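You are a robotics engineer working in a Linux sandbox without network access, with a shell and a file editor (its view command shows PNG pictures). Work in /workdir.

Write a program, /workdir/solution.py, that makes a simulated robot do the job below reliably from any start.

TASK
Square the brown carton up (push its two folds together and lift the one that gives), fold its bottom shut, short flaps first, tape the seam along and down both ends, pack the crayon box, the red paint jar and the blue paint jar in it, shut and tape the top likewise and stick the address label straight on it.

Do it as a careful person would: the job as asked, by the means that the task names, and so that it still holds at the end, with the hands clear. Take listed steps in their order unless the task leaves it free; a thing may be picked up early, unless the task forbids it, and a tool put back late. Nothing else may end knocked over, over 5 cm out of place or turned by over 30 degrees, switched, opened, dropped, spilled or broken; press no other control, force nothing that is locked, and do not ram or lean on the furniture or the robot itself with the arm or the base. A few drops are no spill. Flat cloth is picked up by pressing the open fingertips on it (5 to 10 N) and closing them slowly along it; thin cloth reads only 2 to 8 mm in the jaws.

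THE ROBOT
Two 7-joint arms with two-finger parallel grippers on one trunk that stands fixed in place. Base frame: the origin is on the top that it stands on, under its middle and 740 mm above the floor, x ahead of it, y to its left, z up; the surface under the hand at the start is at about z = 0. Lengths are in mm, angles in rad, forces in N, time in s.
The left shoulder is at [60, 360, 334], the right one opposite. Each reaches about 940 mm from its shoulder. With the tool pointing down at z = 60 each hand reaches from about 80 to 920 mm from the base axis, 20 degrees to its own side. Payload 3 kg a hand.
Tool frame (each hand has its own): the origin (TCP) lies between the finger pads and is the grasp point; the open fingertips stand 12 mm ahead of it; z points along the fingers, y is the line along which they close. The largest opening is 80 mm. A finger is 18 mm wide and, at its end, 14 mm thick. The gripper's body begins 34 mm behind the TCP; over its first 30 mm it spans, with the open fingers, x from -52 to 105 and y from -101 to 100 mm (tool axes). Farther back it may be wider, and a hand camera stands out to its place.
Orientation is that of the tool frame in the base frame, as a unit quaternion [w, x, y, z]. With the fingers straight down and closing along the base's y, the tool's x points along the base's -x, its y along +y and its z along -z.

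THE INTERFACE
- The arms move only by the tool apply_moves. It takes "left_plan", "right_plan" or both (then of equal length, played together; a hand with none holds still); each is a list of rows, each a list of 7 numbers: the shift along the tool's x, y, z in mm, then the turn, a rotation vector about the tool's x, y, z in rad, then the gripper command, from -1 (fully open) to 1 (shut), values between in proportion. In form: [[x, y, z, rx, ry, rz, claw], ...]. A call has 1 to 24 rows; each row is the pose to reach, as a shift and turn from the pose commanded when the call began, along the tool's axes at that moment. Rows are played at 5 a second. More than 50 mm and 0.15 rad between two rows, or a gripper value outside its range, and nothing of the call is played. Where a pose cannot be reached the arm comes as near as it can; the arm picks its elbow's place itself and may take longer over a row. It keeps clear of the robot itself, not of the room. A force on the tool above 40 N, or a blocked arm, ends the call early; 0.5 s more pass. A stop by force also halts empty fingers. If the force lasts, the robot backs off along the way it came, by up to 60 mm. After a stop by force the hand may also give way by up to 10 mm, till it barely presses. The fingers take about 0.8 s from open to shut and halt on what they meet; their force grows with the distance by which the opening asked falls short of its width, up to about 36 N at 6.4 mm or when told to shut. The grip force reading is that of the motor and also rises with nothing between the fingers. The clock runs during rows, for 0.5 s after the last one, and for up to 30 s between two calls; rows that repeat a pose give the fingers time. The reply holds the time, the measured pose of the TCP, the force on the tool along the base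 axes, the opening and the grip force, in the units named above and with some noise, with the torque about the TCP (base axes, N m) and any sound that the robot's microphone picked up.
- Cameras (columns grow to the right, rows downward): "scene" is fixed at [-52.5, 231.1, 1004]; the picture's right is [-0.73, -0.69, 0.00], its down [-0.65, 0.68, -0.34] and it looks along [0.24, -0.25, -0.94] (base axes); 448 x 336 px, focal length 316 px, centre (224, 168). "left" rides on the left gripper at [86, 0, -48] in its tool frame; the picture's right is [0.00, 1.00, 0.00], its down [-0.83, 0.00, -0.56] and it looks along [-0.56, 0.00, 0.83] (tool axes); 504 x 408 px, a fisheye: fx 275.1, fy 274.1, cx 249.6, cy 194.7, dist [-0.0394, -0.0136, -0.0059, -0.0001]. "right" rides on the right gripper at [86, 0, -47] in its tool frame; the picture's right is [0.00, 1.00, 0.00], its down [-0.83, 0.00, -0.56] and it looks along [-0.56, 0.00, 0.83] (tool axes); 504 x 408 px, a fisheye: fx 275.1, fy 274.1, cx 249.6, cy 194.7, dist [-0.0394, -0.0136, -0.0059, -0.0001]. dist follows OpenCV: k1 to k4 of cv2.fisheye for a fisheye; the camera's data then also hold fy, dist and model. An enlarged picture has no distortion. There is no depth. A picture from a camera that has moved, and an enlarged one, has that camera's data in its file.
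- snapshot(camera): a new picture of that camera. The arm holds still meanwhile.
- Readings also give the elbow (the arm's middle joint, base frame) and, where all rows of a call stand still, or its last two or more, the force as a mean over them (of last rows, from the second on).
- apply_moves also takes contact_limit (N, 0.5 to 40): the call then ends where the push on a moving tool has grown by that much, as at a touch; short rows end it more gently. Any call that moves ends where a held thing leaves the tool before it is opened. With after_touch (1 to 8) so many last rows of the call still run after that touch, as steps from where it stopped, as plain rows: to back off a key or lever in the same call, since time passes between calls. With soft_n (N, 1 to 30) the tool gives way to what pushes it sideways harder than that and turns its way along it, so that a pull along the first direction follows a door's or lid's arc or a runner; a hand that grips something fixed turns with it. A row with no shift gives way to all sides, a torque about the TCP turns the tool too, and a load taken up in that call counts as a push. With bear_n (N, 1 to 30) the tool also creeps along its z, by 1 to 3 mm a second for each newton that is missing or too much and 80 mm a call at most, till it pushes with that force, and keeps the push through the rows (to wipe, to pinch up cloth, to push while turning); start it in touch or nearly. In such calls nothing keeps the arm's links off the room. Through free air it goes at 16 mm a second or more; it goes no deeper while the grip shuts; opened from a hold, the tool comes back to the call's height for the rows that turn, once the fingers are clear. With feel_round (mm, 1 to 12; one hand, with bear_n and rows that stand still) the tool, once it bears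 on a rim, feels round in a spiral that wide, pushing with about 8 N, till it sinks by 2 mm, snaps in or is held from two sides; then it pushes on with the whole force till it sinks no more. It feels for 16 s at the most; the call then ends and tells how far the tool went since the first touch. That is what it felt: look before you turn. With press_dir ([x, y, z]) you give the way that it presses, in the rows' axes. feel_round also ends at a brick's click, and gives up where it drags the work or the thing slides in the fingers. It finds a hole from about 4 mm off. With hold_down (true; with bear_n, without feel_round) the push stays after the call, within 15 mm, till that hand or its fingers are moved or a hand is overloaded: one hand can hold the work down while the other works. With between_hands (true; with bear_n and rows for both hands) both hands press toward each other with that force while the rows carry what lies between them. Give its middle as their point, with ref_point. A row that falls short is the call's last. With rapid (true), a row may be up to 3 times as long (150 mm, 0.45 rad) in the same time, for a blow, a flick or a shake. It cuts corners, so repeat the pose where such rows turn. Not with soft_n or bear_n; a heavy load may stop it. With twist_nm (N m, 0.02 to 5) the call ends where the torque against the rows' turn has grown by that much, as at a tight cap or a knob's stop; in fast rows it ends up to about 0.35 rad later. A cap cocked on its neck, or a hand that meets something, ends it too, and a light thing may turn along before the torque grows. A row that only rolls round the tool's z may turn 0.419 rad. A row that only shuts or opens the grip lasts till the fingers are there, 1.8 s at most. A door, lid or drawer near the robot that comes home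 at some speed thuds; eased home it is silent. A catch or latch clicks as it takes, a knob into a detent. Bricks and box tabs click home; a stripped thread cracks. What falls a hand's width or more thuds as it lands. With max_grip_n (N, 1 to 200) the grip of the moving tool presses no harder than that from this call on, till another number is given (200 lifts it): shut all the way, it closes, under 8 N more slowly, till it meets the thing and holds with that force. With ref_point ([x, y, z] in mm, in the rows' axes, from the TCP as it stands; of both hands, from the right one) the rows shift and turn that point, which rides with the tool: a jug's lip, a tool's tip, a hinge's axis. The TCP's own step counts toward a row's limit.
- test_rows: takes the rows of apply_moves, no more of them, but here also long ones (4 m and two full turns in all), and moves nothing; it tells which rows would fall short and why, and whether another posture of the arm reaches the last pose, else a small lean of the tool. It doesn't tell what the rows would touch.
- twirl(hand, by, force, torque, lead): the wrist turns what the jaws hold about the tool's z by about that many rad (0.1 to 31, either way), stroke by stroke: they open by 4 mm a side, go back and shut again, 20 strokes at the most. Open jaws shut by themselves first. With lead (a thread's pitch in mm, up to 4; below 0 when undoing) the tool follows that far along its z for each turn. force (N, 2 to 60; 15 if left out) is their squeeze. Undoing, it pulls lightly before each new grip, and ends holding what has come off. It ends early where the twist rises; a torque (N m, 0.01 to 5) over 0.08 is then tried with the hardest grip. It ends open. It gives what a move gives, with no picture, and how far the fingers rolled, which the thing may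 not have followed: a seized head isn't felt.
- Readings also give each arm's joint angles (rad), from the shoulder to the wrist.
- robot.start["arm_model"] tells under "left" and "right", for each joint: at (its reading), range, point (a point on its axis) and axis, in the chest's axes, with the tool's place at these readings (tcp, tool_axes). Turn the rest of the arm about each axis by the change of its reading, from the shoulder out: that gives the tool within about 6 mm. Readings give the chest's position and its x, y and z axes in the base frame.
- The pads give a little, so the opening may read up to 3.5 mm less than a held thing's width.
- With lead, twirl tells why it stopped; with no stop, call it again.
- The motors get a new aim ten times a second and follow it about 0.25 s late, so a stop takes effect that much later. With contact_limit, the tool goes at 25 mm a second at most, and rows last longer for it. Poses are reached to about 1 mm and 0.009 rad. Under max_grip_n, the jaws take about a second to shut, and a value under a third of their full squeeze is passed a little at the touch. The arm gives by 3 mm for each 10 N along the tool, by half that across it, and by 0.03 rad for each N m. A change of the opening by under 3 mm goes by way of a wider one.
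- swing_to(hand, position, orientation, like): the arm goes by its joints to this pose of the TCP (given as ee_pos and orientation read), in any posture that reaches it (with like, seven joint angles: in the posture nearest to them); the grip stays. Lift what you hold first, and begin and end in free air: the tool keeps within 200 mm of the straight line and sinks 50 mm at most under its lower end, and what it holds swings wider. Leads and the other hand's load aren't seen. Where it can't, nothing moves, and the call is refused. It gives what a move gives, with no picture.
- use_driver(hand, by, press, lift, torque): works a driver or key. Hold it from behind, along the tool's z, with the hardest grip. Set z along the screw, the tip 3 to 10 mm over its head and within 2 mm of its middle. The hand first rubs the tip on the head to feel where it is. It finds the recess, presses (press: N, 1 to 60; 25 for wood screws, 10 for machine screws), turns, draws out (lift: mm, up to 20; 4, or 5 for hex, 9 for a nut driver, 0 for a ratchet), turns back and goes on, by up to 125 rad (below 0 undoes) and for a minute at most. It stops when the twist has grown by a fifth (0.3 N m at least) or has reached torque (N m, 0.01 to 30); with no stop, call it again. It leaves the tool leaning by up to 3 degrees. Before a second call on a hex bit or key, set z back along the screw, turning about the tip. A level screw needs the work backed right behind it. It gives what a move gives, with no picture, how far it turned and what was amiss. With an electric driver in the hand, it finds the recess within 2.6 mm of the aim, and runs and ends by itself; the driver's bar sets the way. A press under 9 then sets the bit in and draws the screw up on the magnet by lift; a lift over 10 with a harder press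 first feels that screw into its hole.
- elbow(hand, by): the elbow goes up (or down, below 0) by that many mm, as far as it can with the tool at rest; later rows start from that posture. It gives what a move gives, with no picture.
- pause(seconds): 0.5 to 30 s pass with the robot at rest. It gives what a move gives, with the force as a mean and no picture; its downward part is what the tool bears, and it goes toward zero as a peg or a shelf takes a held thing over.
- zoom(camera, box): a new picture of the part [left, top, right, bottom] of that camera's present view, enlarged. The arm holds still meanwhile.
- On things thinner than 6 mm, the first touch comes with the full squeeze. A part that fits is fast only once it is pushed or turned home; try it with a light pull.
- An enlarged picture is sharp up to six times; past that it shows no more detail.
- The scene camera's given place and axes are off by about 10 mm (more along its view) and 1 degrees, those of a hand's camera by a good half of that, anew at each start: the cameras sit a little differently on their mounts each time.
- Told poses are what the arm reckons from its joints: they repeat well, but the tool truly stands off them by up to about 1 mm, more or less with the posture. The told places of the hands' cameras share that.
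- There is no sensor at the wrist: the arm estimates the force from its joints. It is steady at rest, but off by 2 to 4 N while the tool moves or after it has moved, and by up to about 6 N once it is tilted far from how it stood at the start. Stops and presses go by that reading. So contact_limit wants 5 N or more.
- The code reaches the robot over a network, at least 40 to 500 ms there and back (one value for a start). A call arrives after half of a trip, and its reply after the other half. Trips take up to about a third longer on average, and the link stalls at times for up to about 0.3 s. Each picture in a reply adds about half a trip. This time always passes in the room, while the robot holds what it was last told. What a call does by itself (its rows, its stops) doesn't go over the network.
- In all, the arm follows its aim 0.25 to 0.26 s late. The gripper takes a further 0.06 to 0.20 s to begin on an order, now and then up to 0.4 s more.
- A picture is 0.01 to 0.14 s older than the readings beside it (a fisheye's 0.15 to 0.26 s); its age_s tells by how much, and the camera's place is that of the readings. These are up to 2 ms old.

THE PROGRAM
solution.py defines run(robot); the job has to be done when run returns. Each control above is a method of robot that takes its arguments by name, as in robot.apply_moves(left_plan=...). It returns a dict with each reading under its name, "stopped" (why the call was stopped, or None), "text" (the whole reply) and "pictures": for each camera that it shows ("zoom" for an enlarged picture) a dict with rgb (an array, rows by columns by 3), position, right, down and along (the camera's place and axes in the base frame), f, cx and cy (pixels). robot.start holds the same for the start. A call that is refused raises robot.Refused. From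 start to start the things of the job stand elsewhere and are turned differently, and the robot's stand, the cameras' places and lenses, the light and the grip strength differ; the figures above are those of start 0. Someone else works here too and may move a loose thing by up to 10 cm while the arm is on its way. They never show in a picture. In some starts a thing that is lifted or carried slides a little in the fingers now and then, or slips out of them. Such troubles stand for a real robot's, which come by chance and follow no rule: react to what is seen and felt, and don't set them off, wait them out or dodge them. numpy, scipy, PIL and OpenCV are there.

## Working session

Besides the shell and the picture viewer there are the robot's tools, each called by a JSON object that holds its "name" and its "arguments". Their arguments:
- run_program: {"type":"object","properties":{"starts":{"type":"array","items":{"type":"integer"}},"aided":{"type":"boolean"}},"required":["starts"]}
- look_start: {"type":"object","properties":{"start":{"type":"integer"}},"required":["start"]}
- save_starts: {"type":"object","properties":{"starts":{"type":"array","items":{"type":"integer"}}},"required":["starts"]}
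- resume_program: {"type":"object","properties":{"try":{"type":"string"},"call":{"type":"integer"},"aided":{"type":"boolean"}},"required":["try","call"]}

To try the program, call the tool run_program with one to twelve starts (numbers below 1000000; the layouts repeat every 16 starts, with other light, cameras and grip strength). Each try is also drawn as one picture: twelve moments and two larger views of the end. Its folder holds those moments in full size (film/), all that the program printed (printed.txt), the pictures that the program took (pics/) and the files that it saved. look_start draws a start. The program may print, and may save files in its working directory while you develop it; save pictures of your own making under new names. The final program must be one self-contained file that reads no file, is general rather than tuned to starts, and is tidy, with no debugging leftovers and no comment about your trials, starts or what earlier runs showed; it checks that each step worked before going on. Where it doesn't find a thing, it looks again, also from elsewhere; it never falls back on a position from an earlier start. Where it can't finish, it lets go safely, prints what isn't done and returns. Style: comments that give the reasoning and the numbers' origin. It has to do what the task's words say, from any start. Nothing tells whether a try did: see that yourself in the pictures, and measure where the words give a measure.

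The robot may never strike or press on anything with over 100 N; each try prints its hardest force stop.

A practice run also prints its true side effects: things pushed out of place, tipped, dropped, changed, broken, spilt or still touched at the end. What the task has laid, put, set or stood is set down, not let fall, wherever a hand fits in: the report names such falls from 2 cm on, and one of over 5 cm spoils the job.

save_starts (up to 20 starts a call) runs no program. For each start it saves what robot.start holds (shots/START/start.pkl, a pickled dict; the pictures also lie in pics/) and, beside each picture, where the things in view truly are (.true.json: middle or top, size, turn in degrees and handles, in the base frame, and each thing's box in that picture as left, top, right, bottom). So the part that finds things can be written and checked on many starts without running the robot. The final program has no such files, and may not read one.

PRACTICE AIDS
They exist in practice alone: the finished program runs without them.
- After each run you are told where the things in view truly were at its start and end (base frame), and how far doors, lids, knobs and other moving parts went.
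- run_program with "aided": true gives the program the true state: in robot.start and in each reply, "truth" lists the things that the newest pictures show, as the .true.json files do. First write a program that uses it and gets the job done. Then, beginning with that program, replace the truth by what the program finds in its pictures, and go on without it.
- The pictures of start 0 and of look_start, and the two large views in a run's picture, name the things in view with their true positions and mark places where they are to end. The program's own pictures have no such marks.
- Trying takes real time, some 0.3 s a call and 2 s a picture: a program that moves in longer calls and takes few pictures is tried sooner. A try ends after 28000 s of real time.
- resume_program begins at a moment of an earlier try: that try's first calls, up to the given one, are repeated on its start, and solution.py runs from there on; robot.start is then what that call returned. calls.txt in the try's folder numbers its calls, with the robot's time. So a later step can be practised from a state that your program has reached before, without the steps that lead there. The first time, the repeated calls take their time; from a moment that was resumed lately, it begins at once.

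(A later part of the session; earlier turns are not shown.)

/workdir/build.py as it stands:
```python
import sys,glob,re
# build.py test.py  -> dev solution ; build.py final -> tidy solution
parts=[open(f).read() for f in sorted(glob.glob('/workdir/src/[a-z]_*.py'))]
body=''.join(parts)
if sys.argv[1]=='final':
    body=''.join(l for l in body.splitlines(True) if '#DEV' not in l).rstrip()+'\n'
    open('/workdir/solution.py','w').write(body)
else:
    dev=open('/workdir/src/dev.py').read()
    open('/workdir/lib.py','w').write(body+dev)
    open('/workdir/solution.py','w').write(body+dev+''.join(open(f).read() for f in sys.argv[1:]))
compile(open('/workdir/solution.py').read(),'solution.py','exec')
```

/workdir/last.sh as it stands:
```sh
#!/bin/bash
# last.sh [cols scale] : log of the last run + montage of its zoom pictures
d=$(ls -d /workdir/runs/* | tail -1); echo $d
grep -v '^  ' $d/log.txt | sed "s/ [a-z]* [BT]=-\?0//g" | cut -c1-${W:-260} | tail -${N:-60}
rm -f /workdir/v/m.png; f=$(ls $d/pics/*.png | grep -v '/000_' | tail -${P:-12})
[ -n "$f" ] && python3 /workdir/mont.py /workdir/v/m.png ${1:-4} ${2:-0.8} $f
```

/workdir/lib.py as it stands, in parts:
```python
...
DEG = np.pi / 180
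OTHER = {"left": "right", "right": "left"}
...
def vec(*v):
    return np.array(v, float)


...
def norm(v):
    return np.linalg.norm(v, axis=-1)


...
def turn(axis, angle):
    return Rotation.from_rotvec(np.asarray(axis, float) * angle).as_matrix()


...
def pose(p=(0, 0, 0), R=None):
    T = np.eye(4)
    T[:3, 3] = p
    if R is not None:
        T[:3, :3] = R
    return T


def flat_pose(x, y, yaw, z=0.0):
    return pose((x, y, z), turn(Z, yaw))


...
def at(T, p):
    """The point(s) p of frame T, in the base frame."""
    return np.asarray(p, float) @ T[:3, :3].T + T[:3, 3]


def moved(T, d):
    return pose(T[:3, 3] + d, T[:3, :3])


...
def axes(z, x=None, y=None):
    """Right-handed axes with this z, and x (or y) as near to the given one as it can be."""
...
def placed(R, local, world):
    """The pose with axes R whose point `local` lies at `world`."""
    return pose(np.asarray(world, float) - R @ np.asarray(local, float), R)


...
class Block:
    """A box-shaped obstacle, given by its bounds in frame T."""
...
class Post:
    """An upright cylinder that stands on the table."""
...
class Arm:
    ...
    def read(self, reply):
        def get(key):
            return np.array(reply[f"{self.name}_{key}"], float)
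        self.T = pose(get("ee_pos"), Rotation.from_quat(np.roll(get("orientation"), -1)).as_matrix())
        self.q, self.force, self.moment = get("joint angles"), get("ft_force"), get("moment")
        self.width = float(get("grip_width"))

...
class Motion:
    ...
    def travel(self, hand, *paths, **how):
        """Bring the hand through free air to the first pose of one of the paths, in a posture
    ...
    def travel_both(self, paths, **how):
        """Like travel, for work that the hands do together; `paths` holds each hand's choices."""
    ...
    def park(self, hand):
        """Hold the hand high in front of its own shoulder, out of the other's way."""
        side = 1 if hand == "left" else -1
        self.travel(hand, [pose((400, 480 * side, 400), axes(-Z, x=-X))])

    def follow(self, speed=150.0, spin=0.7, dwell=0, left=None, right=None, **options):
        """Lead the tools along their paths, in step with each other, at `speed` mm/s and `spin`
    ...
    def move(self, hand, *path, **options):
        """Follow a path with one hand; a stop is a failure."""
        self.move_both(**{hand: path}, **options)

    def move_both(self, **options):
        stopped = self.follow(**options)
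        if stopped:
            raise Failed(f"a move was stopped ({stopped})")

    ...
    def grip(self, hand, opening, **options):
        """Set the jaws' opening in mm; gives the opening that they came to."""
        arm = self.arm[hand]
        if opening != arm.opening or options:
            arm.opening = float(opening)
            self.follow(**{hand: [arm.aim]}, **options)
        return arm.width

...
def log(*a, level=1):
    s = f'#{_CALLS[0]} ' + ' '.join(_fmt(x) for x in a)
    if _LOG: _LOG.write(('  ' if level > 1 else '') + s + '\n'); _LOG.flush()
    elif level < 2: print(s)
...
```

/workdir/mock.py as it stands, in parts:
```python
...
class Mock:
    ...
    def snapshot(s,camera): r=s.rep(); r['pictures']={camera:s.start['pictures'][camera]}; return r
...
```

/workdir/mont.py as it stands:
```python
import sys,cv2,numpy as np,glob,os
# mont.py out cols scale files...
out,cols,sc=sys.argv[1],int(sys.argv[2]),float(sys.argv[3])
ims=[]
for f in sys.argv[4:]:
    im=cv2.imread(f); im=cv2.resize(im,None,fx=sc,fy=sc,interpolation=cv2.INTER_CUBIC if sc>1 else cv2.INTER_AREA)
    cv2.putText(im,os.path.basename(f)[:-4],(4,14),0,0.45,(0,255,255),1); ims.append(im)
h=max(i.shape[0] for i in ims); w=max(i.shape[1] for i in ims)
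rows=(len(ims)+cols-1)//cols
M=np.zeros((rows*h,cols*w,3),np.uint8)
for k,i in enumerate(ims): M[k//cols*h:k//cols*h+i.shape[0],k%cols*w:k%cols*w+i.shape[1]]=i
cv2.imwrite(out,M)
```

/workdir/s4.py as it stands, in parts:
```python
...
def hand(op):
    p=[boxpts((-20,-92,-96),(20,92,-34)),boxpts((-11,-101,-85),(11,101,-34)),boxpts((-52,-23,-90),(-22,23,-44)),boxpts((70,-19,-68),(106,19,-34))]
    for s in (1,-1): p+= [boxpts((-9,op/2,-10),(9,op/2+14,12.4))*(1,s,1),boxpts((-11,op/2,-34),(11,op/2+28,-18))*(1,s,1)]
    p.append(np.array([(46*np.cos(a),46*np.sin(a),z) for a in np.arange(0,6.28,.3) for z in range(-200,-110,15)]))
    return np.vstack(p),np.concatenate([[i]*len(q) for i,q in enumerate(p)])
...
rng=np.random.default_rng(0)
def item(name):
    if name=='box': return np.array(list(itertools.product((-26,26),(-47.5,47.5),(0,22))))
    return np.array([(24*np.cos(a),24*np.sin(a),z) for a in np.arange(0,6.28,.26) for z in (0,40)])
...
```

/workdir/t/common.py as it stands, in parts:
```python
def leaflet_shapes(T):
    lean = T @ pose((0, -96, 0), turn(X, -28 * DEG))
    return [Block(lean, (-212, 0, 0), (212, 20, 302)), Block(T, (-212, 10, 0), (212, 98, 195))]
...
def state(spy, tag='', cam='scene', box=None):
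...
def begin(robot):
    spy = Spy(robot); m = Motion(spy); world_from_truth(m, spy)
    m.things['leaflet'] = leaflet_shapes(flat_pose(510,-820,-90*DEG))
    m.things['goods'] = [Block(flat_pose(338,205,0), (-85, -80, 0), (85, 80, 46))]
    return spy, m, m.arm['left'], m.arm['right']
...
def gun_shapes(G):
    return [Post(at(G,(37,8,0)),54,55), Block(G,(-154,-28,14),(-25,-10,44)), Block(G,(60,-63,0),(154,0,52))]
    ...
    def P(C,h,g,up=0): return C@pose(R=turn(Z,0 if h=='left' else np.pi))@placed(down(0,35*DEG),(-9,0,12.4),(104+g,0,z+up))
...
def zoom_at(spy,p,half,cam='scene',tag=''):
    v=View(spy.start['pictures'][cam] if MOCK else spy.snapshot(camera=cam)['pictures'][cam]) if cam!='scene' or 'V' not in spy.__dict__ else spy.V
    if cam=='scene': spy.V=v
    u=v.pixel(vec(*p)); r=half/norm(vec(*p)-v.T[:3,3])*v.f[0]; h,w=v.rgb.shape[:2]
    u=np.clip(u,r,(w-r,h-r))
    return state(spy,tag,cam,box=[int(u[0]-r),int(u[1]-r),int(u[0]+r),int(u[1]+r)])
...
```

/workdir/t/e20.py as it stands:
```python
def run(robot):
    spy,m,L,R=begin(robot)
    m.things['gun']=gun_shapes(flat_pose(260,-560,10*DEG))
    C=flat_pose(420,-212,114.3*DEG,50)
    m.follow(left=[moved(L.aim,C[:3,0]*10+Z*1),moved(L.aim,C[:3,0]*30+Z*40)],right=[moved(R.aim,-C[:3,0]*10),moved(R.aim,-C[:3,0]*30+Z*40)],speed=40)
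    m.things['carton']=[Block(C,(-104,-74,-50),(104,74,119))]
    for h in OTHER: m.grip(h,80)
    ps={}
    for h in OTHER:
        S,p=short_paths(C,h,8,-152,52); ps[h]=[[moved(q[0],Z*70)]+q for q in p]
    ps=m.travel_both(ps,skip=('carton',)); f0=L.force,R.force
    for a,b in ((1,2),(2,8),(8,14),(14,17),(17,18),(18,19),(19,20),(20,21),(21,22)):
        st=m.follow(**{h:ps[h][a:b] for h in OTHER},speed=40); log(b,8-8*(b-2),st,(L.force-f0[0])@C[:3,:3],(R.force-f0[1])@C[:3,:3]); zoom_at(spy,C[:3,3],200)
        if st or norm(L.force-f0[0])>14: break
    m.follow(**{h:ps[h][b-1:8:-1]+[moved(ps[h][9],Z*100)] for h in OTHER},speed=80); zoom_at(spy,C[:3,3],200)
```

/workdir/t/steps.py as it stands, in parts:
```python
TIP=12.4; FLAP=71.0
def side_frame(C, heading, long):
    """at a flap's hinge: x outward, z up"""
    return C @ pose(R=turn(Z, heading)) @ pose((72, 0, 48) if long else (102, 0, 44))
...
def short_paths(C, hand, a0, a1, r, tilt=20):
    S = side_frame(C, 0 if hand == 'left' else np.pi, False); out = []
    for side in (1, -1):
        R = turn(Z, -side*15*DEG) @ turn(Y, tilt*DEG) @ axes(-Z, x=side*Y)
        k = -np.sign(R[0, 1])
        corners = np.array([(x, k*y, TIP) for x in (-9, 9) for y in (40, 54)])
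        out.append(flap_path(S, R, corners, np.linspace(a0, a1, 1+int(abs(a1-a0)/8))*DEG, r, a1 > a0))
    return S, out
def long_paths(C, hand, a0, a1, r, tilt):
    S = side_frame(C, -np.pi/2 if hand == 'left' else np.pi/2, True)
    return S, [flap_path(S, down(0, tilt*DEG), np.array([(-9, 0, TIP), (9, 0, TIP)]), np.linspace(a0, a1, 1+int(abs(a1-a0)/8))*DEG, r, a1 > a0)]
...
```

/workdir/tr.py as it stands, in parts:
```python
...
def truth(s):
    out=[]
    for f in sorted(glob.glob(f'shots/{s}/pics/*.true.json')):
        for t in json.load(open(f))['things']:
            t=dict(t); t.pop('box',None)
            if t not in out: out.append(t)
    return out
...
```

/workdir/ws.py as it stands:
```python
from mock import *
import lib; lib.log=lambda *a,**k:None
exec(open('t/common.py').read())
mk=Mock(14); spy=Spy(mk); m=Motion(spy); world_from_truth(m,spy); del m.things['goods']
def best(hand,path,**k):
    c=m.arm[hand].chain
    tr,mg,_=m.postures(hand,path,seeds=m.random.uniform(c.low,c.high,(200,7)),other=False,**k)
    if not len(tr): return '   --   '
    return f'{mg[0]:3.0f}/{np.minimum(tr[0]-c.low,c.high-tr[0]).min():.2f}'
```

```bash
cd /workdir && cat > s5.py <<'E'
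from s4 import *
def place2(name,x,depth,drop):
    s,y,yaw,roll,tilt,pitch,off=x; hh=22 if name=='box' else 40
    I=flat_pose(s,y,yaw*DEG,8+hh/2+drop)@pose(R=turn(Y,-roll*DEG)@turn(X,pitch*DEG))
    T=I@placed(turn(X,tilt*DEG)@axes(-Z,x=Y),(0,0,12.4),(0,off,hh/2-depth))
    return I@pose((0,0,-hh/2)),T
def rise(P,fs,fl,e):
    r=-99
    for u,h,f in ((abs(P[:,0])+e-102,94,fs),(abs(P[:,1])+e-72,98,fl)):
        top=np.where(u>-2,h+2+u/np.tan(f*DEG),h+(u+2)*15)
        r=max(r,(top-P[:,2]).max())
    return r
def opt(name,depth,fix={},lim=30,f_=65,e=4):
    H,ids=hand((52 if name=='box' else 48)+10); IP=item(name)
    def full(x):
        x=x.copy()
        for k,v in fix.items(): x[k]=v
        if name=='jar': x[5]=0; x[6]=8*np.sin(x[4]*DEG)
        return x
    def drop(x,e):
        I,T=place2(name,x,depth,0); return max(rise(np.vstack([at(T,H),at(I,IP)]),f_,f_,e),8-at(I,IP)[:,2].min())
    def f(x):
        x=full(x); Q=at(flat_pose(x[0],x[1],x[2]*DEG),IP)
        return drop(x,e)+max(0,abs(x[6])-lim)+max(0,abs(x[4])-35)+max(0,(-6 if name=='box' else 10)-Q[:,0].min())
    r=min((minimize(f,x0,method='Nelder-Mead',options=dict(initial_simplex=x0+np.vstack([np.zeros(7),8*np.eye(7)]),maxfev=900)) for x0 in rng.uniform((20,0,-35,5,0,-15,-20),(70,35,35,25,30,15,20),(16,7))),key=lambda r:r.fun)
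    x=full(r.x)
    print(name,f_,depth,'drop %.1f nominal %.1f'%(r.fun,drop(x,0)),'s,y,yaw,roll,tilt,pitch,off',x.round())
for f in (80,60):
    opt('box',12,f_=f); opt('box',12,{2:0},f_=f)
    opt('jar',14,{1:28},f_=f); opt('jar',14,{1:28,2:0},f_=f)
E
time python3 s5.py
```

```text
box 80 12 drop 14.7 nominal 14.7 s,y,yaw,roll,tilt,pitch,off [34.  1. 19. 18. 12.  9. 30.]
box 80 12 drop 15.4 nominal 15.4 s,y,yaw,roll,tilt,pitch,off [35. -8.  0. 18. 14. 10. 30.]
jar 80 14 drop 5.5 nominal 5.5 s,y,yaw,roll,tilt,pitch,off [ 34.  28. -19.  15.  24.   0.   3.]
jar 80 14 drop 6.1 nominal 6.1 s,y,yaw,roll,tilt,pitch,off [34. 28.  0. 17. 23.  0.  3.]
box 60 12 drop 16.4 nominal 16.4 s,y,yaw,roll,tilt,pitch,off [ 42.  -0. -33.  16.  14.  13.  13.]
box 60 12 drop 16.7 nominal 16.7 s,y,yaw,roll,tilt,pitch,off [ 22. -12.   0.  13.   8.  14.  30.]
jar 60 14 drop 6.3 nominal 6.3 s,y,yaw,roll,tilt,pitch,off [ 38.  28. -22.  17.  32.   0.   4.]
jar 60 14 drop 7.0 nominal 7.0 s,y,yaw,roll,tilt,pitch,off [34. 28.  0. 20. 29.  0.  4.]
real	0m13.011s
user	0m13.141s
sys	0m0.044s
```

```bash
cd /workdir && cat >> t/steps.py <<'E'
ITEM={'box':dict(h=22,w=52,s=36,y=-6,roll=18,tilt=16,pitch=10,off=30,depth=12,drop=15),'jar':dict(h=40,w=48,s=38,y=29,roll=19,tilt=26,pitch=0,off=3,depth=14,drop=6.5)}
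def item_grasp(k):
    d=ITEM[k]; return placed(turn(X,d['tilt']*DEG)@axes(-Z,x=Y),(0,0,TIP),(0,d['off'],d['h']/2-d['depth']))
def slot(C,k,e,c):
    d=ITEM[k]
    return C@flat_pose(e*d['s'],c*d['y'],0 if c>0 else np.pi,-42+d['h']/2+d['drop'])@pose(R=turn(Y,-e*c*d['roll']*DEG)@turn(X,d['pitch']*DEG))
E
cat > s6.py <<'E'
from ws import *
exec(open('t/steps.py').read())
m.things['leaflet']=leaflet_shapes(flat_pose(510,-820,-90*DEG))
for W in ((420,-210,115),(420,-270,115),(460,-240,115),(460,-240,100)):
    C=flat_pose(W[0],W[1],W[2]*DEG,50)
    print(W)
    for k in ITEM:
        print(' ',k,[(e,c,best('left',[moved(slot(C,k,e,c)@item_grasp(k),Z*z) for z in (140,0)],opening=58)) for e in (1,-1) for c in (1,-1)])
    for t in (15,30,40):
        print('  long',t,[best(h,long_paths(C,h,10,-140,50,t)[1][0]) for h in OTHER],[best(h,long_paths(C,h,-85,90,55,t)[1][0]) for h in OTHER],' short',[best(h,p) for h in OTHER for p in short_paths(C,h,-85,160,50,t)[1]])
E
python3 build.py t/common.py t/steps.py t/e20.py; time python3 s6.py
```

```text
(420, -210, 115)
  box [(1, 1, ' 25/0.81'), (1, -1, ' 25/0.88'), (-1, 1, ' 25/0.90'), (-1, -1, ' 25/0.92')]
  jar [(1, 1, ' 26/0.78'), (1, -1, ' 26/0.87'), (-1, 1, ' 26/0.91'), (-1, -1, ' 26/0.92')]
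  long 15 [' 72/0.92', '  6/0.06'] [' 56/0.89', '  3/0.03']  short [' 41/0.43', ' 41/0.41', ' 41/0.44', ' 41/0.49']
  long 30 [' 34/0.82', '   --   '] ['  8/0.78', '   --   ']  short ['-51/0.58', '-51/0.49', '-51/0.45', '-51/0.63']
  long 40 [' -0/0.74', '   --   '] ['-22/0.69', '   --   ']  short ['-61/0.52', '-61/0.32', '-61/0.46', '-61/0.72']
(420, -270, 115)
  box [(1, 1, ' 25/0.65'), (1, -1, ' 25/0.70'), (-1, 1, ' 25/0.77'), (-1, -1, ' 25/0.79')]
  jar [(1, 1, ' 26/0.65'), (1, -1, ' 26/0.69'), (-1, 1, ' 26/0.78'), (-1, -1, ' 26/0.79')]
  long 15 [' 72/0.76', '  0/0.00'] [' 56/0.72', '  2/0.02']  short [' 41/0.55', ' 41/0.51', ' 11/0.44', ' 41/0.49']
  long 30 [' 34/0.65', '  2/0.04'] ['  8/0.59', '   --   ']  short ['-51/0.71', '-51/0.57', '-51/0.28', '-51/0.65']
  long 40 [' -0/0.52', '   --   '] ['-22/0.40', '   --   ']  short ['-61/0.56', '-61/0.41', '-61/0.33', '-61/0.75']
(460, -240, 115)
  box [(1, 1, ' 25/0.65'), (1, -1, ' 25/0.73'), (-1, 1, ' 25/0.77'), (-1, -1, ' 25/0.80')]
  jar [(1, 1, ' 26/0.65'), (1, -1, ' 26/0.72'), (-1, 1, ' 26/0.78'), (-1, -1, ' 26/0.80')]
  long 15 [' 47/0.74', '  1/0.01'] [' 16/0.68', '  9/0.09']  short [' 41/0.56', ' 41/0.50', ' 41/0.53', ' 41/0.62']
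  long 30 [' -6/0.60', '  6/0.06'] ['-32/0.48', '  7/0.07']  short ['-51/0.48', '-51/0.53', '-51/0.49', '-51/0.77']
  long 40 ['-40/0.40', '  2/0.02'] ['   --   ', '   --   ']  short ['-61/0.66', '-61/0.36', '-61/0.22', '-61/0.88']
(460, -240, 100)
  box [(1, 1, ' 25/0.56'), (1, -1, ' 25/0.77'), (-1, 1, ' 25/0.74'), (-1, -1, ' 25/0.81')]
  jar [(1, 1, ' 26/0.57'), (1, -1, ' 26/0.78'), (-1, 1, ' 26/0.75'), (-1, -1, ' 26/0.81')]
  long 15 [' 30/0.47', '  6/0.06'] ['   --   ', '   --   ']  short [' 41/0.68', ' 41/0.56', ' 27/0.44', ' 38/0.50']
  long 30 ['   --   ', '  9/0.13'] ['   --   ', '-12/0.01']  short ['-51/0.74', '-51/0.65', '-51/0.44', '-51/0.62']
  long 40 ['   --   ', '-18/0.01'] ['   --   ', '   --   ']  short ['-61/0.77', '-61/0.31', '-61/0.44', '-61/0.70']
real	0m18.491s
user	0m17.764s
sys	0m0.908s
```

```bash
cd /workdir
python3 - <<'E'
s=open('/workdir/t/steps.py').read()
s+='''
def fold_paths(C, hand, long, a0, a1, r, roll=20, pitch=25, s=25):
    S = side_frame(C, (0 if hand == 'left' else np.pi) - long*np.pi/2, long); out = []
    sign = 1 if a1 > a0 else -1
    for side in (1, -1):
        R = turn(Z, -side*15*DEG*(not long)) @ turn(Y, roll*DEG) @ turn(X, -long*pitch*DEG) @ axes(-Z, x=side*Y)
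        k = -np.sign(R[0, 1])
        corners = np.array([(x, k*y, TIP) for x in (-9, 9) for y in (40, 54)]) @ R.T
        face = R @ vec(0, 0.32*k*(sign > 0), -1); face /= norm(face[::2])
        path, last, rr = [], None, r
        for f in np.linspace(a0, a1, 1+int(abs(a1-a0)/8))*DEG:
            u, n = vec(-np.sin(f), 0, np.cos(f)), sign*vec(np.cos(f), 0, np.sin(f))
            c = corners[np.argmin(corners @ n)]
            if last is not None and face @ n > 0: rr += u @ (c - last)
            last = c
            p = 2*n - c + (rr*u if face @ n > 0 else FLAP*u - (FLAP-rr)*face)
            p[1] = long*s - corners[:, 1].mean()
            path.append(S @ pose(p, R))
        out.append(path)
    return out
'''
open('/workdir/t/steps.py','w').write(s)
E
cat > s6.py <<'E'
from ws import *
exec(open('t/steps.py').read())
m.things['leaflet']=leaflet_shapes(flat_pose(510,-820,-90*DEG))
for W in ((420,-210,115),(420,-270,115),(460,-240,115),(460,-240,100),(420,-240,130)):
    C=flat_pose(W[0],W[1],W[2]*DEG,50); B=moved(C,Z*69)
    print(W)
    for pitch in (25,35):
      print('  long out',[best(h,p) for h in OTHER for p in fold_paths(C,h,1,10,-135,52,0,pitch)],'in',[best(h,p) for h in OTHER for p in fold_paths(C,h,1,-88,95,50,18,pitch)],'bottom',[best(h,p) for h in OTHER for p in fold_paths(B,h,1,-20,95,50,18,pitch)])
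    print('  short',[best(h,p) for h in OTHER for p in fold_paths(C,h,0,-88,160,50)])
E
time python3 s6.py | tr -d "',"
```

```text
(420 -210 115)
  long out [ 71/0.71  54/0.54   4/0.04   3/0.03] in [ 39/0.97  39/0.45   9/0.09  13/0.13] bottom [ 80/1.04  56/0.56    --       --   ]
  long out [ 50/0.50  40/0.40  12/0.12  13/0.13] in [ 39/0.92  32/0.32   0/0.00   0/0.00] bottom [ 84/0.97  62/0.62   0/0.00   2/0.02]
  short [ 34/0.45  34/0.47  34/0.44  34/0.54]
(420 -270 115)
  long out [ 79/0.79  52/0.52   9/0.09   9/0.09] in [ 39/0.88  39/0.42   4/0.04   4/0.04] bottom [ 80/1.09  56/0.56   0/0.00   1/0.01]
  long out [ 52/0.52  56/0.56  19/0.19  19/0.19] in [ 39/0.89  39/0.44 -39/0.00  -2/0.02] bottom [ 84/0.94  60/0.60  10/0.10  12/0.12]
  short [ 34/0.52  34/0.50  -1/0.45  33/0.54]
(460 -240 115)
  long out [ 44/0.84  44/0.51  18/0.18  18/0.18] in [ -1/0.84  -1/0.36   4/0.04   6/0.06] bottom [ 40/1.14  40/0.50   7/0.07   7/0.07]
  long out [ 50/0.57  50/0.59  25/0.25  25/0.25] in [  4/0.86   4/0.22   3/0.03   2/0.02] bottom [ 44/1.02  44/0.50  17/0.17  16/0.16]
  short [ 34/0.56  34/0.57  29/0.50  34/0.67]
(460 -240 100)
  long out [ 14/0.87  14/0.25   3/0.03   3/0.03] in [-40/0.60 -40/0.10   5/0.12   4/0.11] bottom [  5/0.95   5/0.05   0/0.00   5/0.05]
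  long out [ 18/0.89  18/0.47   8/0.08   8/0.08] in [-35/0.66 -35/0.23  15/0.15  11/0.11] bottom [  9/1.01   9/0.14    --      0/0.00]
  short [ 34/0.67  34/0.53  17/0.44  27/0.54]
(420 -240 130)
  long out [ 61/0.61  63/0.63  22/0.22  23/0.23] in [ 41/0.80  41/0.70   2/0.02   5/0.05] bottom [ 87/0.87  60/0.60  14/0.14  17/0.17]
  long out [ 51/0.51  69/0.69  28/0.28  21/0.21] in [ 39/0.69  39/0.56  -2/0.11  -2/0.11] bottom [ 64/0.64  52/0.52  21/0.21  25/0.25]
  short [ 34/0.52  34/0.54  34/0.48  29/0.65]
real	0m22.257s
user	0m21.554s
sys	0m0.848s
```

```bash
cd /workdir && sed -i 's/np.pi) - long\*np.pi\/2, long); out/np.pi) + long*np.pi\/2, long); out/; s/turn(X, -long\*pitch\*DEG)/turn(X, long*pitch*DEG)/; s/p\[1\] = long\*s - corners/p[1] = -long*s - corners/' t/steps.py && python3 s6.py | tr -d "',"
```

```text
(420 -210 115)
  long out [ 60/0.61  60/0.60  39/0.69  39/0.69] in [ 10/0.80  10/0.85 -43/0.83 -43/0.83] bottom [ 87/0.90  87/0.92  -3/0.84  -3/0.83]
  long out [ 53/0.53  48/0.48  34/0.74  34/0.74] in [ 14/0.77  14/0.49 -54/0.87 -54/0.86] bottom [ 80/0.80  78/0.78 -13/0.86 -13/0.86]
  short [ 34/0.45  34/0.47  34/0.44  34/0.54]
(420 -270 115)
  long out [ 33/0.72  33/0.70  39/0.67  39/0.67] in [-26/0.90 -26/0.88 -43/0.80 -43/0.80] bottom [ 68/0.97  68/0.97  -3/0.81  -3/0.81]
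  long out [ 35/0.53  35/0.47  34/0.73  34/0.73] in [-24/0.73 -24/0.66 -54/0.85 -54/0.85] bottom [ 63/0.87  63/0.84 -13/0.85 -13/0.85]
  short [ 34/0.52  34/0.50  -1/0.45  33/0.54]
(460 -240 115)
  long out [ 68/0.68  66/0.66  -1/0.81  -1/0.81] in [ 22/0.80  22/0.85 -83/0.86 -83/0.93] bottom [ 91/0.91  90/0.90 -43/0.83 -43/0.97]
  long out [ 54/0.54  56/0.56  -6/0.87  -6/0.87] in [ 25/0.73  25/0.60 -94/0.89 -94/0.89] bottom [ 76/0.76  73/0.73 -53/0.98 -53/1.01]
  short [ 34/0.56  34/0.57  29/0.50  34/0.67]
(460 -240 100)
  long out [ 53/0.53  60/0.60  -4/0.73  -4/0.73] in [ 41/0.74  41/0.69 -71/0.80 -71/0.87] bottom [ 71/0.71  70/0.70 -27/0.79 -27/0.88]
  long out [ 43/0.43  52/0.52  -4/0.77  -4/0.78] in [ 39/0.61  39/0.61 -71/0.91 -71/0.90] bottom [ 55/0.55  51/0.51 -27/0.86 -27/0.89]
  short [ 34/0.67  34/0.53  17/0.44  27/0.54]
(420 -240 130)
  long out [ 50/0.84  50/0.82  48/0.74  48/0.73] in [-11/0.88 -11/0.89 -36/0.87 -36/0.87] bottom [ 79/1.14  79/1.13  -1/0.88  -1/0.87]
  long out [ 46/0.68  46/0.65  25/0.81  25/0.81] in [-26/0.91 -26/0.69 -56/0.93 -56/0.93] bottom [ 71/1.04  71/0.84 -21/0.94 -21/0.94]
  short [ 34/0.52  34/0.54  34/0.48  29/0.65]
```

```bash
cd /workdir && sed -i 's/roll=20, pitch=25, s=25)/roll=20, pitch=25, s=25, op=80)/; s/np.pi) + long\*np.pi\/2, long); out/np.pi) + long*np.pi\/2, abs(long)); out/; s/for y in (40, 54)\]) @ R.T/for y in ((op\/2, op\/2+14) if op else (-14, 14))]) @ R.T/; s/0.32\*k\*(sign > 0)/0.32*k*(sign > 0 if op else sign)/' t/steps.py && cat > s6.py <<'E'
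from ws import *
exec(open('t/steps.py').read())
m.things['leaflet']=leaflet_shapes(flat_pose(510,-820,-90*DEG))
for W in ((400,-240,115),(430,-240,115),(460,-240,115),(430,-240,125)):
    C=flat_pose(W[0],W[1],W[2]*DEG,50); B=moved(C,Z*69)
    print(W)
    for long,pitch in ((1,20),(-1,35)):
      f=lambda C,a,b,roll:[best(h,p,opening=0) for h in OTHER for p in fold_paths(C,h,long,a,b,52,roll,pitch,op=0)[:1]]
      print(' ',long,'out',f(C,10,-115,0),'in',f(C,-70,95,10),f(C,-70,95,0),'bottom',f(B,-20,95,10),f(B,-20,95,0))
E
python3 s6.py | tr -d "',"; sed -i 's/rise(np.vstack(\[at(T,H),at(I,IP)\]),f_,f_,e)/rise(np.vstack([at(T,H),at(I,IP)]),72,f_,e)/; s/^for f in (80,60)/for f in (55,48)/; s/opt(.box.,12,f_=f); //; s/opt(.jar.,14,{1:28},f_=f); //' s5.py; python3 s5.py
```

```text
(400 -240 115)
  1 out [ 50/0.50  40/0.40] in [ 19/0.84  47/0.49] [ 26/0.57  39/0.39] bottom [ 85/0.85  51/0.51] [ 60/0.60  39/0.39]
  -1 out [ 53/0.53  20/0.20] in [ 69/0.69   1/0.01] [ 53/0.53   8/0.08] bottom [ 72/0.72  15/0.15] [ 51/0.51  20/0.20]
(430 -240 115)
  1 out [ 57/0.57  49/0.49] in [ 45/0.85  17/0.59] [ 51/0.51  29/0.49] bottom [ 78/0.78  54/0.61] [ 53/0.53  49/0.49]
  -1 out [ 49/0.49  27/0.27] in [ 71/0.75  10/0.10] [ 50/0.50  17/0.17] bottom [ 77/0.77  23/0.23] [ 55/0.55  25/0.25]
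(460 -240 115)
  1 out [ 54/0.54  44/0.59] in [ 72/0.78 -13/0.69] [ 72/0.72  -1/0.58] bottom [ 67/0.67  24/0.71] [ 52/0.52  37/0.58]
  -1 out [ 53/0.53  28/0.28] in [ 41/0.78  19/0.19] [ 44/0.50  25/0.25] bottom [ 78/0.78  25/0.25] [ 64/0.64  27/0.27]
(430 -240 125)
  1 out [ 78/0.78  54/0.54] in [ 45/0.95  17/0.63] [ 52/0.84  41/0.53] bottom [ 97/0.97  51/0.65] [ 77/0.77  53/0.53]
  -1 out [ 53/0.53  28/0.28] in [ 54/0.54  19/0.19] [ 49/0.49  25/0.25] bottom [ 63/0.63  25/0.25] [ 52/0.52  28/0.28]
box 55 12 drop 15.9 nominal 15.9 s,y,yaw,roll,tilt,pitch,off [35.  9.  0. 25. 29.  8. 30.]
jar 55 14 drop 6.9 nominal 6.9 s,y,yaw,roll,tilt,pitch,off [34. 28.  0. 20. 30.  0.  4.]
box 48 12 drop 17.0 nominal 17.0 s,y,yaw,roll,tilt,pitch,off [33.  9.  0. 23. 26. 10. 30.]
jar 48 14 drop 9.6 nominal 8.2 s,y,yaw,roll,tilt,pitch,off [34. 28.  0. 18. 32.  0.  4.]
```

```bash
cd /workdir && sed -i "s/^ITEM=.*/ITEM={'box':dict(h=22,w=52,s=37,y=9,roll=24,tilt=28,pitch=8,off=30,depth=12,drop=16),'jar':dict(h=40,w=48,s=36,y=29,roll=20,tilt=30,pitch=0,off=4,depth=14,drop=7)}/" t/steps.py && cat >> t/steps.py <<'E'
def fold(m,spy,C,long,a0,a1,r,back,**k):
    for h in OTHER: m.grip(h,k.get('op',80))
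    ps={}
    for h in OTHER:
        ps[h]=[]
        for q in fold_paths(C,h,long,a0,a1,r,**k):
            n=int((back-a0)/(a1-a0)*(len(q)-1))
            ps[h].append([moved(q[0],Z*75)]+q+q[-2:n-1:-1]+[moved(q[n],Z*80)]); deep=len(q)+1
    ps=m.travel_both(ps,skip=('carton',)); L,R=m.arm['left'],m.arm['right']
    m.move_both(**{h:ps[h][1:2] for h in OTHER},speed=80); f0=L.force,R.force
    for a,b in ((2,6),(6,deep),(deep,99)):
        m.move_both(**{h:ps[h][a:b] for h in OTHER},speed=60 if b<99 else 100); log(b,(L.force-f0[0])@C[:3,:3],(R.force-f0[1])@C[:3,:3]); zoom_at(spy,C[:3,3]+Z*40,200)
E
cat > t/e21.py <<'E'
def run(robot):
    spy,m,L,R=begin(robot)
    m.things['gun']=gun_shapes(flat_pose(260,-560,10*DEG))
    C=flat_pose(417.5,-212,113.3*DEG,50)
    m.things['carton']=[Block(C,(-104,-74,-50),(104,74,119)),Block(C,(-174,-74,-50),(174,74,60))]
    fold(m,spy,C,1,12,-118,52,-45,roll=0,pitch=20,op=0)
    m.things['carton']=[Block(C,(-104,-132,-50),(104,132,92)),Block(C,(-174,-74,-50),(174,74,60))]
    m.park('right')
    del m.things['goods']
    items={'box':flat_pose(337,247,-86*DEG,17),'red':pose((384,161,26)),'blue':pose((294,159,26))}
    m.things['box']=[Block(items['box'],(-26,-48,-17),(26,48,11))]
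    for n in ('red','blue'): m.things[n]=[Post(items[n][:3,3],24,46)]
    for n,e,c in (('box',-1,1),('red',1,1),('blue',1,-1)):
        k='box' if n=='box' else 'jar'; g=item_grasp(k); end=slot(C,k,e,c)@g
        m.grip('left',72)
        paths=[]
        for a in np.arange(0,360,180 if k=='box' else 30):
            T=items[n]@pose(R=turn(Z,a*DEG))@g
            paths.append([moved(T,Z*70),moved(T,Z*3),moved(T,Z*160),moved(end,Z*150),end])
        p=m.travel('left',*paths,skip=('carton',n))
        m.move('left',moved(p[1],-Z*3),speed=60); log('width',m.grip('left',0)); f0=L.force
        m.move('left',*p[2:4]); state(spy,cam='left'); log('w',L.width,L.force-f0)
        m.move('left',moved(end,Z*60)); st=m.follow(left=[moved(end,-Z*4)],contact_limit=5,speed=20)
        log(n,st,L.T[:3,3]-end[:3,3],L.force-f0); state(spy,cam='left'); zoom_at(spy,C[:3,3]+Z*40,200)
        m.follow(left=[(L.aim,ITEM[k]['w']+8)],dwell=2); m.move('left',moved(end,Z*150),speed=100); state(spy,cam='left')
E
python3 build.py t/common.py t/steps.py t/e21.py && time python3 mock.py 14 039 | grep -v STATE
```

```text
#6 6 [0.00 0.00 0.00] [0.00 0.00 0.00]
#8 18 [0.00 0.00 0.00] [0.00 0.00 0.00]
#10 99 [0.00 0.00 0.00] [0.00 0.00 0.00]
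#17 width 0.00
#19 w 0.00 [0.00 0.00 0.00]
#21 rows left t 30.7 [401.0 -253.5 43.1] err [-0.01 0.01 -0.00] 0.00 F [0.00 0.00 0.00] w 0.00 q [0.89 0.86 0.07 1.62 1.07 0.76 0.36] touch
#21 box touch [-0.01 0.01 -4.00] [0.00 0.00 0.00]
#31 width 0.00
#33 w 0.00 [0.00 0.00 0.00]
#35 rows left t 48.9 [380.9 -194.8 46.7] err [-0.01 0.01 -0.00] 0.00 F [0.00 0.00 0.00] w 0.00 q [0.90 0.94 0.03 1.37 0.42 1.32 1.22] touch
#35 red touch [-0.01 0.01 -4.00] [0.00 0.00 0.00]
#46 width 0.00
#48 w 0.00 [0.00 0.00 0.00]
#50 rows left t 69.4 [430.1 -173.6 46.7] err [-0.01 0.01 -0.00] 0.00 F [0.00 0.00 0.00] w 0.00 q [0.97 0.89 0.17 1.49 -0.73 1.21 -1.31] touch
#50 blue touch [-0.01 0.01 -4.00] [0.00 0.00 0.00]
mock ok 72.60000000000001 s 56 calls
real	0m3.368s
user	0m3.399s
sys	0m0.172s
```

{"name": "resume_program", "arguments": {"try": "039_start14", "call": 360, "aided": true}}

```text
start 14: the program crashed; ended at 550 s after 19 calls; force stops 0; side effects: none; picture: runs/040_start14/film.png
truly, at the start (base frame, mm): crayon box middle [337.0, 247.0, 17.0], turned -176.0 degrees; brown carton inside top [68.0, -165.0, 74.0], turned -90.0 degrees; paint jar middle [384.0, 161.0, 26.0], turned -179.0 degrees; paint jar middle [294.0, 159.0, 26.0], turned -179.0 degrees; address label middle [22.0, 165.0, 75.0], turned -90.0 degrees; carton leaflet middle [510.0, -165.0, 133.0], turned -90.0 degrees; goods board middle [338.0, 205.0, 3.0], turned -179.0 degrees; purple painting shirt middle [370.0, 541.0, 6.0], its own corners (two of the hem, then the upper outer ends) [[203.0, 310.0, 8.0], [536.0, 310.0, 3.0], [622.0, 655.0, 3.0], [118.0, 655.0, 8.0]], the middle of its top edge [370.0, 744.0, 6.0], 100% lying open; orange painting shirt middle [330.0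, 541.0, 2.0], its own corners (two of the hem, then the upper outer ends) [[163.0, 310.0, 2.0], [497.0, 310.0, 2.0], [582.0, 656.0, 2.0], [78.0, 656.0, 3.0]], the middle of its top edge [330.0, 744.0, 2.0], 100% lying open
truly, at the end (base frame, mm): brown carton middle [484.0, -183.0, 50.0], turned -67.0 degrees; crayon box middle [330.0, 247.0, 17.0], turned -176.0 degrees; brown carton inside top [418.0, -211.0, 8.0], turned -67.0 degrees; paint jar middle [384.0, 161.0, 26.0], turned -179.0 degrees; paint jar middle [294.0, 159.0, 26.0], turned -179.0 degrees; address label middle [22.0, 165.0, 75.0], turned -90.0 degrees; goods board middle [338.0, 205.0, 3.0], turned -179.0 degrees; label feeder middle [60.0, 165.0, 38.0], turned -90.0 degrees; orange painting shirt middle [330.0, 541.0, 2.0], its own corners (two of the hem, then the upper outer ends) [[163.0, 310.0, 2.0], [497.0, 310.0, 2.0], [582.0, 656.0, 2.0], [78.0, 656.0, 3.0]], the middle of its top edge [330.0, 744.0, 2.0], 100% lying open; purple painting shirt middle [370.0, 541.0, 6.0], its own corners (two of the hem, then the upper outer ends) [[203.0, 310.0, 8.0], [536.0, 310.0, 3.0], [622.0, 655.0, 3.0], [118.0, 655.0, 8.0]], the middle of its top edge [370.0, 744.0, 6.0], 100% lying open; brown carton right top flap middle [473.0, -338.0, 101.0], turned to -79.2 degrees (shut 90.0, open 0.0); brown carton left top flap middle [364.0, -86.0, 100.0], turned to -80.5 degrees (shut 90.0, open 0.0); brown carton back top flap middle [327.0, -252.0, 120.0], turned to -51.3 degrees (shut 90.0, open 0.0); brown carton left wall middle [379.0, -118.0, 50.0], turned to 88.9 degrees (shut 90.0, open 0.0); brown carton right wall middle [458.0, -306.0, 50.0], turned to 88.9 degrees (shut 90.0, open 0.0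); red tape gun middle [259.0, -562.0, 29.0], turned 10.0 degrees
truly, parts that move: brown carton left wall turns from 90 (shut) to 0 (open) degrees: 88.9 at the start, 88.9 to 88.9 on the way, 88.9 at the end; brown carton right wall turns from 90 (shut) to 0 (open) degrees: 88.9 at the start, 88.9 to 88.9 on the way, 88.9 at the end; brown carton left top flap turns from 90 (shut) to 0 (open) degrees: 0.2 at the start, -147.9 to 0.5 on the way, -80.5 at the end; brown carton right top flap turns from 90 (shut) to 0 (open) degrees: 0 at the start, -145 to 0 on the way, -79.2 at the end; brown carton right bottom flap turns from 90 (shut) to 0 (open) degrees: 89.9 at the start, 89.9 to 89.9 on the way, 89.9 at the end; brown carton left bottom flap turns from 90 (shut) to 0 (open) degrees: 89.9 at the start, 89.9 to 89.9 on the way, 89.9 at the end; brown carton front bottom flap turns from 90 (shut) to 0 (open) degrees: 90.2 at the start, 90.2 to 90.2 on the way, 90.2 at the end; brown carton front top flap turns from 90 (shut) to 0 (open) degrees: 0.3 at the start, -100.1 to 0.3 on the way, -51.5 at the end
Traceback (most recent call last):
  File "solution.py", line 930, in run
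    m.move('left',*p[2:4]); state(spy,cam='left'); log('w',L.width,L.force-f0)
    ~~~~~~^^^^^^^^^^^^^^^^
  File "solution.py", line 516, in move
    self.move_both(**{hand: path}, **options)
    ~~~~~~~~~~~~~~^^^^^^^^^^^^^^^^^^^^^^^^^^^
  File "solution.py", line 521, in move_both
    raise Failed(f"a move was stopped ({stopped})")
<run_path>.Failed: a move was stopped (stopped in row 7 (left hand): the held thing left the tool; the commanded pose is now the measured one)
```

```bash
cd /workdir && sed -i 's#| cut -c1-#| sed -E "s/ [a-z]* wall=(88|89|90|91|92)//g; s/ [a-z]* B=9[01]//g" | cut -c1-#' last.sh; P=16 ./last.sh 4 0.7
```

```text
/workdir/runs/040_start14
#6 6 [-1.00 -6.10 3.70] [3.03 5.77 6.30]
#8 STATE  back T=-14 brown carton [483.0, -182.0, 50.0] yaw -66.0 tilt 90; front T=-16 left T=-80 right T=-79
#9 18 [-1.12 7.78 8.10] [0.61 -6.68 8.30]
#10 STATE  back T=-100 brown carton [484.0, -183.0, 50.0] yaw -67.0 tilt 90; front T=-100 left T=-80 right T=-79
#11 99 [-1.13 0.16 -0.70] [0.10 -0.26 0.00]
#12 STATE  back T=-51 brown carton [484.0, -183.0, 50.0] yaw -67.0 tilt 90; front T=-52 left T=-80 right T=-79
#18 width 50.4
#19 rows left t 549.6 [312.7 245.9 162.4] err [-88.3 499.4 -34.7] 0.54 F [-0.30 -0.20 -1.60] w 0.00 q [0.51 -0.24 -0.19 2.79 0.16 1.04 0.29] stopped in row 7 (left hand): the held thing left the tool
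```

View /workdir/v/m.png

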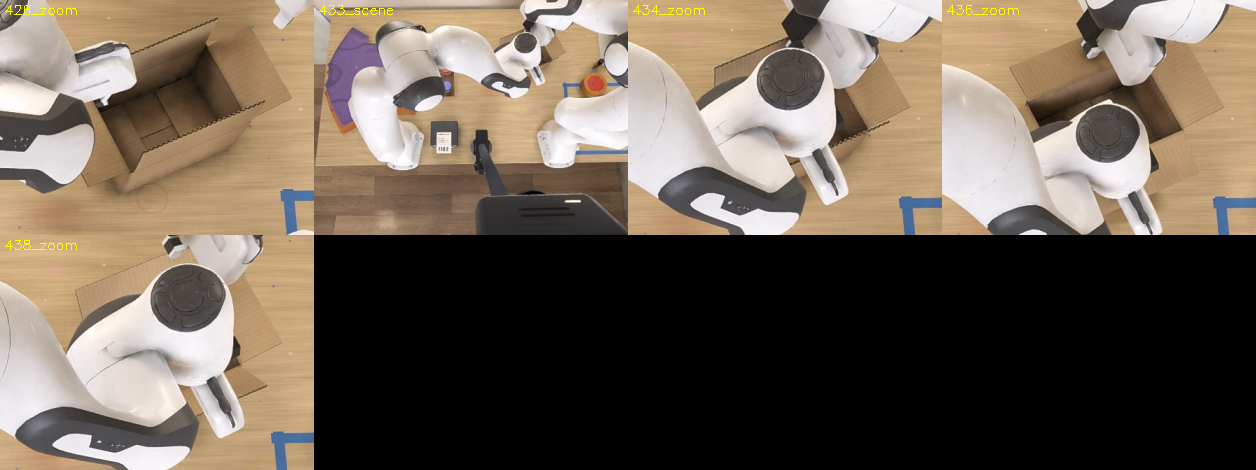

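```bash
cd /workdir && cat > t/e22.py <<'E'
def run(robot):
    spy,m,L,R=begin(robot); L.opening=0; f0=L.force
    for dz in (0,3,10,20,30,50):
        st=m.follow(left=[moved(L.aim,Z*dz)],speed=40); r=spy.snapshot(camera='left'); t=spy.truth['crayon box']
        log(dz,st,L.T[:3,3],L.width,L.force-f0,t['centre'],t['yaw'],t.get('tilt'),r['left_finger_force'])
E
python3 build.py t/common.py t/steps.py t/e22.py
```

```text
(no output)
```

{"name": "resume_program", "arguments": {"try": "040_start14", "call": 378, "aided": true}}

```text
start 14: the program crashed; ended at 549 s after 2 calls; force stops 0; side effects: parcel crayons is still touched; picture: runs/041_start14/film.png
truly, at the start (base frame, mm): crayon box middle [337.0, 247.0, 17.0], turned -176.0 degrees; brown carton inside top [68.0, -165.0, 74.0], turned -90.0 degrees; paint jar middle [384.0, 161.0, 26.0], turned -179.0 degrees; paint jar middle [294.0, 159.0, 26.0], turned -179.0 degrees; address label middle [22.0, 165.0, 75.0], turned -90.0 degrees; carton leaflet middle [510.0, -165.0, 133.0], turned -90.0 degrees; goods board middle [338.0, 205.0, 3.0], turned -179.0 degrees; purple painting shirt middle [370.0, 541.0, 6.0], its own corners (two of the hem, then the upper outer ends) [[203.0, 310.0, 8.0], [536.0, 310.0, 3.0], [622.0, 655.0, 3.0], [118.0, 655.0, 8.0]], the middle of its top edge [370.0, 744.0, 6.0], 100% lying open; orange painting shirt middle [330.0, 541.0, 2.0], its own corners (two of the hem, then the upper outer ends) [[163.0, 310.0, 2.0], [497.0, 310.0, 2.0], [582.0, 656.0, 2.0], [78.0, 656.0, 3.0]], the middle of its top edge [330.0, 744.0, 2.0], 100% lying open
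truly, at the end (base frame, mm): brown carton middle [484.0, -183.0, 50.0], turned -67.0 degrees; crayon box middle [337.0, 247.0, 17.0], turned -176.0 degrees; brown carton inside top [418.0, -211.0, 8.0], turned -67.0 degrees; paint jar middle [384.0, 161.0, 26.0], turned -179.0 degrees; paint jar middle [294.0, 159.0, 26.0], turned -179.0 degrees; address label middle [22.0, 165.0, 75.0], turned -90.0 degrees; goods board middle [338.0, 205.0, 3.0], turned -179.0 degrees; label feeder middle [60.0, 165.0, 38.0], turned -90.0 degrees; orange painting shirt middle [330.0, 541.0, 2.0], its own corners (two of the hem, then the upper outer ends) [[163.0, 310.0, 2.0], [497.0, 310.0, 2.0], [582.0, 656.0, 2.0], [78.0, 656.0, 3.0]], the middle of its top edge [330.0, 744.0, 2.0], 100% lying open; purple painting shirt middle [370.0, 541.0, 6.0], its own corners (two of the hem, then the upper outer ends) [[203.0, 310.0, 8.0], [536.0, 310.0, 3.0], [622.0, 655.0, 3.0], [118.0, 655.0, 8.0]], the middle of its top edge [370.0, 744.0, 6.0], 100% lying open; brown carton right top flap middle [473.0, -338.0, 101.0], turned to -79.2 degrees (shut 90.0, open 0.0); brown carton left top flap middle [364.0, -86.0, 100.0], turned to -80.5 degrees (shut 90.0, open 0.0); brown carton back top flap middle [327.0, -252.0, 120.0], turned to -51.3 degrees (shut 90.0, open 0.0); brown carton left wall middle [379.0, -118.0, 50.0], turned to 88.9 degrees (shut 90.0, open 0.0); brown carton right wall middle [458.0, -306.0, 50.0], turned to 88.9 degrees (shut 90.0, open 0.0); red tape gun middle [259.0, -562.0, 29.0], turned 10.0 degrees
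truly, parts that move: brown carton right top flap turns from 90 (shut) to 0 (open) degrees: -79.3 at the start, -79.3 to -79.2 on the way, -79.2 at the end; brown carton left top flap turns from 90 (shut) to 0 (open) degrees: -80.6 at the start, -80.6 to -80.5 on the way, -80.5 at the end; brown carton left wall turns from 90 (shut) to 0 (open) degrees: 88.9 at the start, 88.9 to 88.9 on the way, 88.9 at the end; brown carton right wall turns from 90 (shut) to 0 (open) degrees: 88.9 at the start, 88.9 to 88.9 on the way, 88.9 at the end; brown carton front top flap turns from 90 (shut) to 0 (open) degrees: 0.3 at the start, -100.1 to 0.3 on the way, -51.5 at the end; brown carton back top flap turns from 90 (shut) to 0 (open) degrees: 0.8 at the start, -99.9 to 0.8 on the way, -51.3 at the end; brown carton left bottom flap turns from 90 (shut) to 0 (open) degrees: 89.9 at the start, 89.9 to 89.9 on the way, 89.9 at the end; brown carton right bottom flap turns from 90 (shut) to 0 (open) degrees: 89.9 at the start, 89.9 to 89.9 on the way, 89.9 at the end
Traceback (most recent call last):
  File "solution.py", line 913, in run
    log(dz,st,L.T[:3,3],L.width,L.force-f0,t['centre'],t['yaw'],t.get('tilt'),r['left_finger_force'])
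                                                                              ~^^^^^^^^^^^^^^^^^^^^^
KeyError: 'left_finger_force'
```

```bash
cd /workdir && P=6 ./last.sh 3 0.8
```

```text
/workdir/runs/041_start14
```

View /workdir/v/m.png

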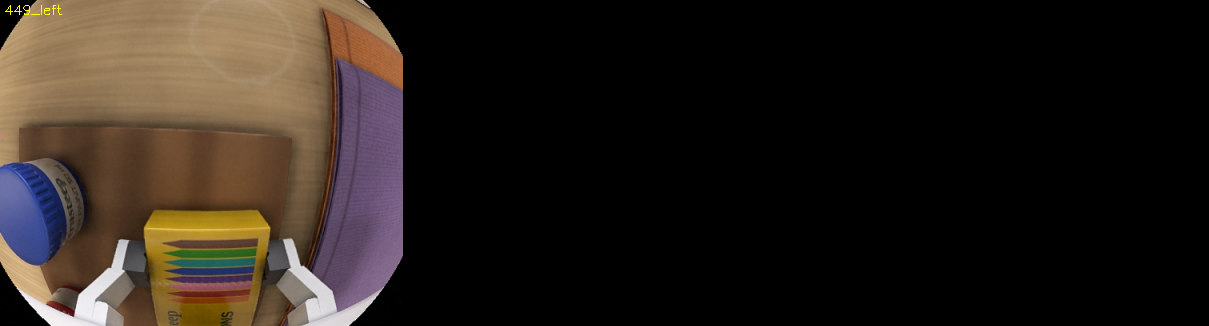

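```bash
cd /workdir && sed -i "s/,r\['left_finger_force'\]//" t/e22.py && python3 build.py t/common.py t/steps.py t/e22.py
```

```text
(no output)
```

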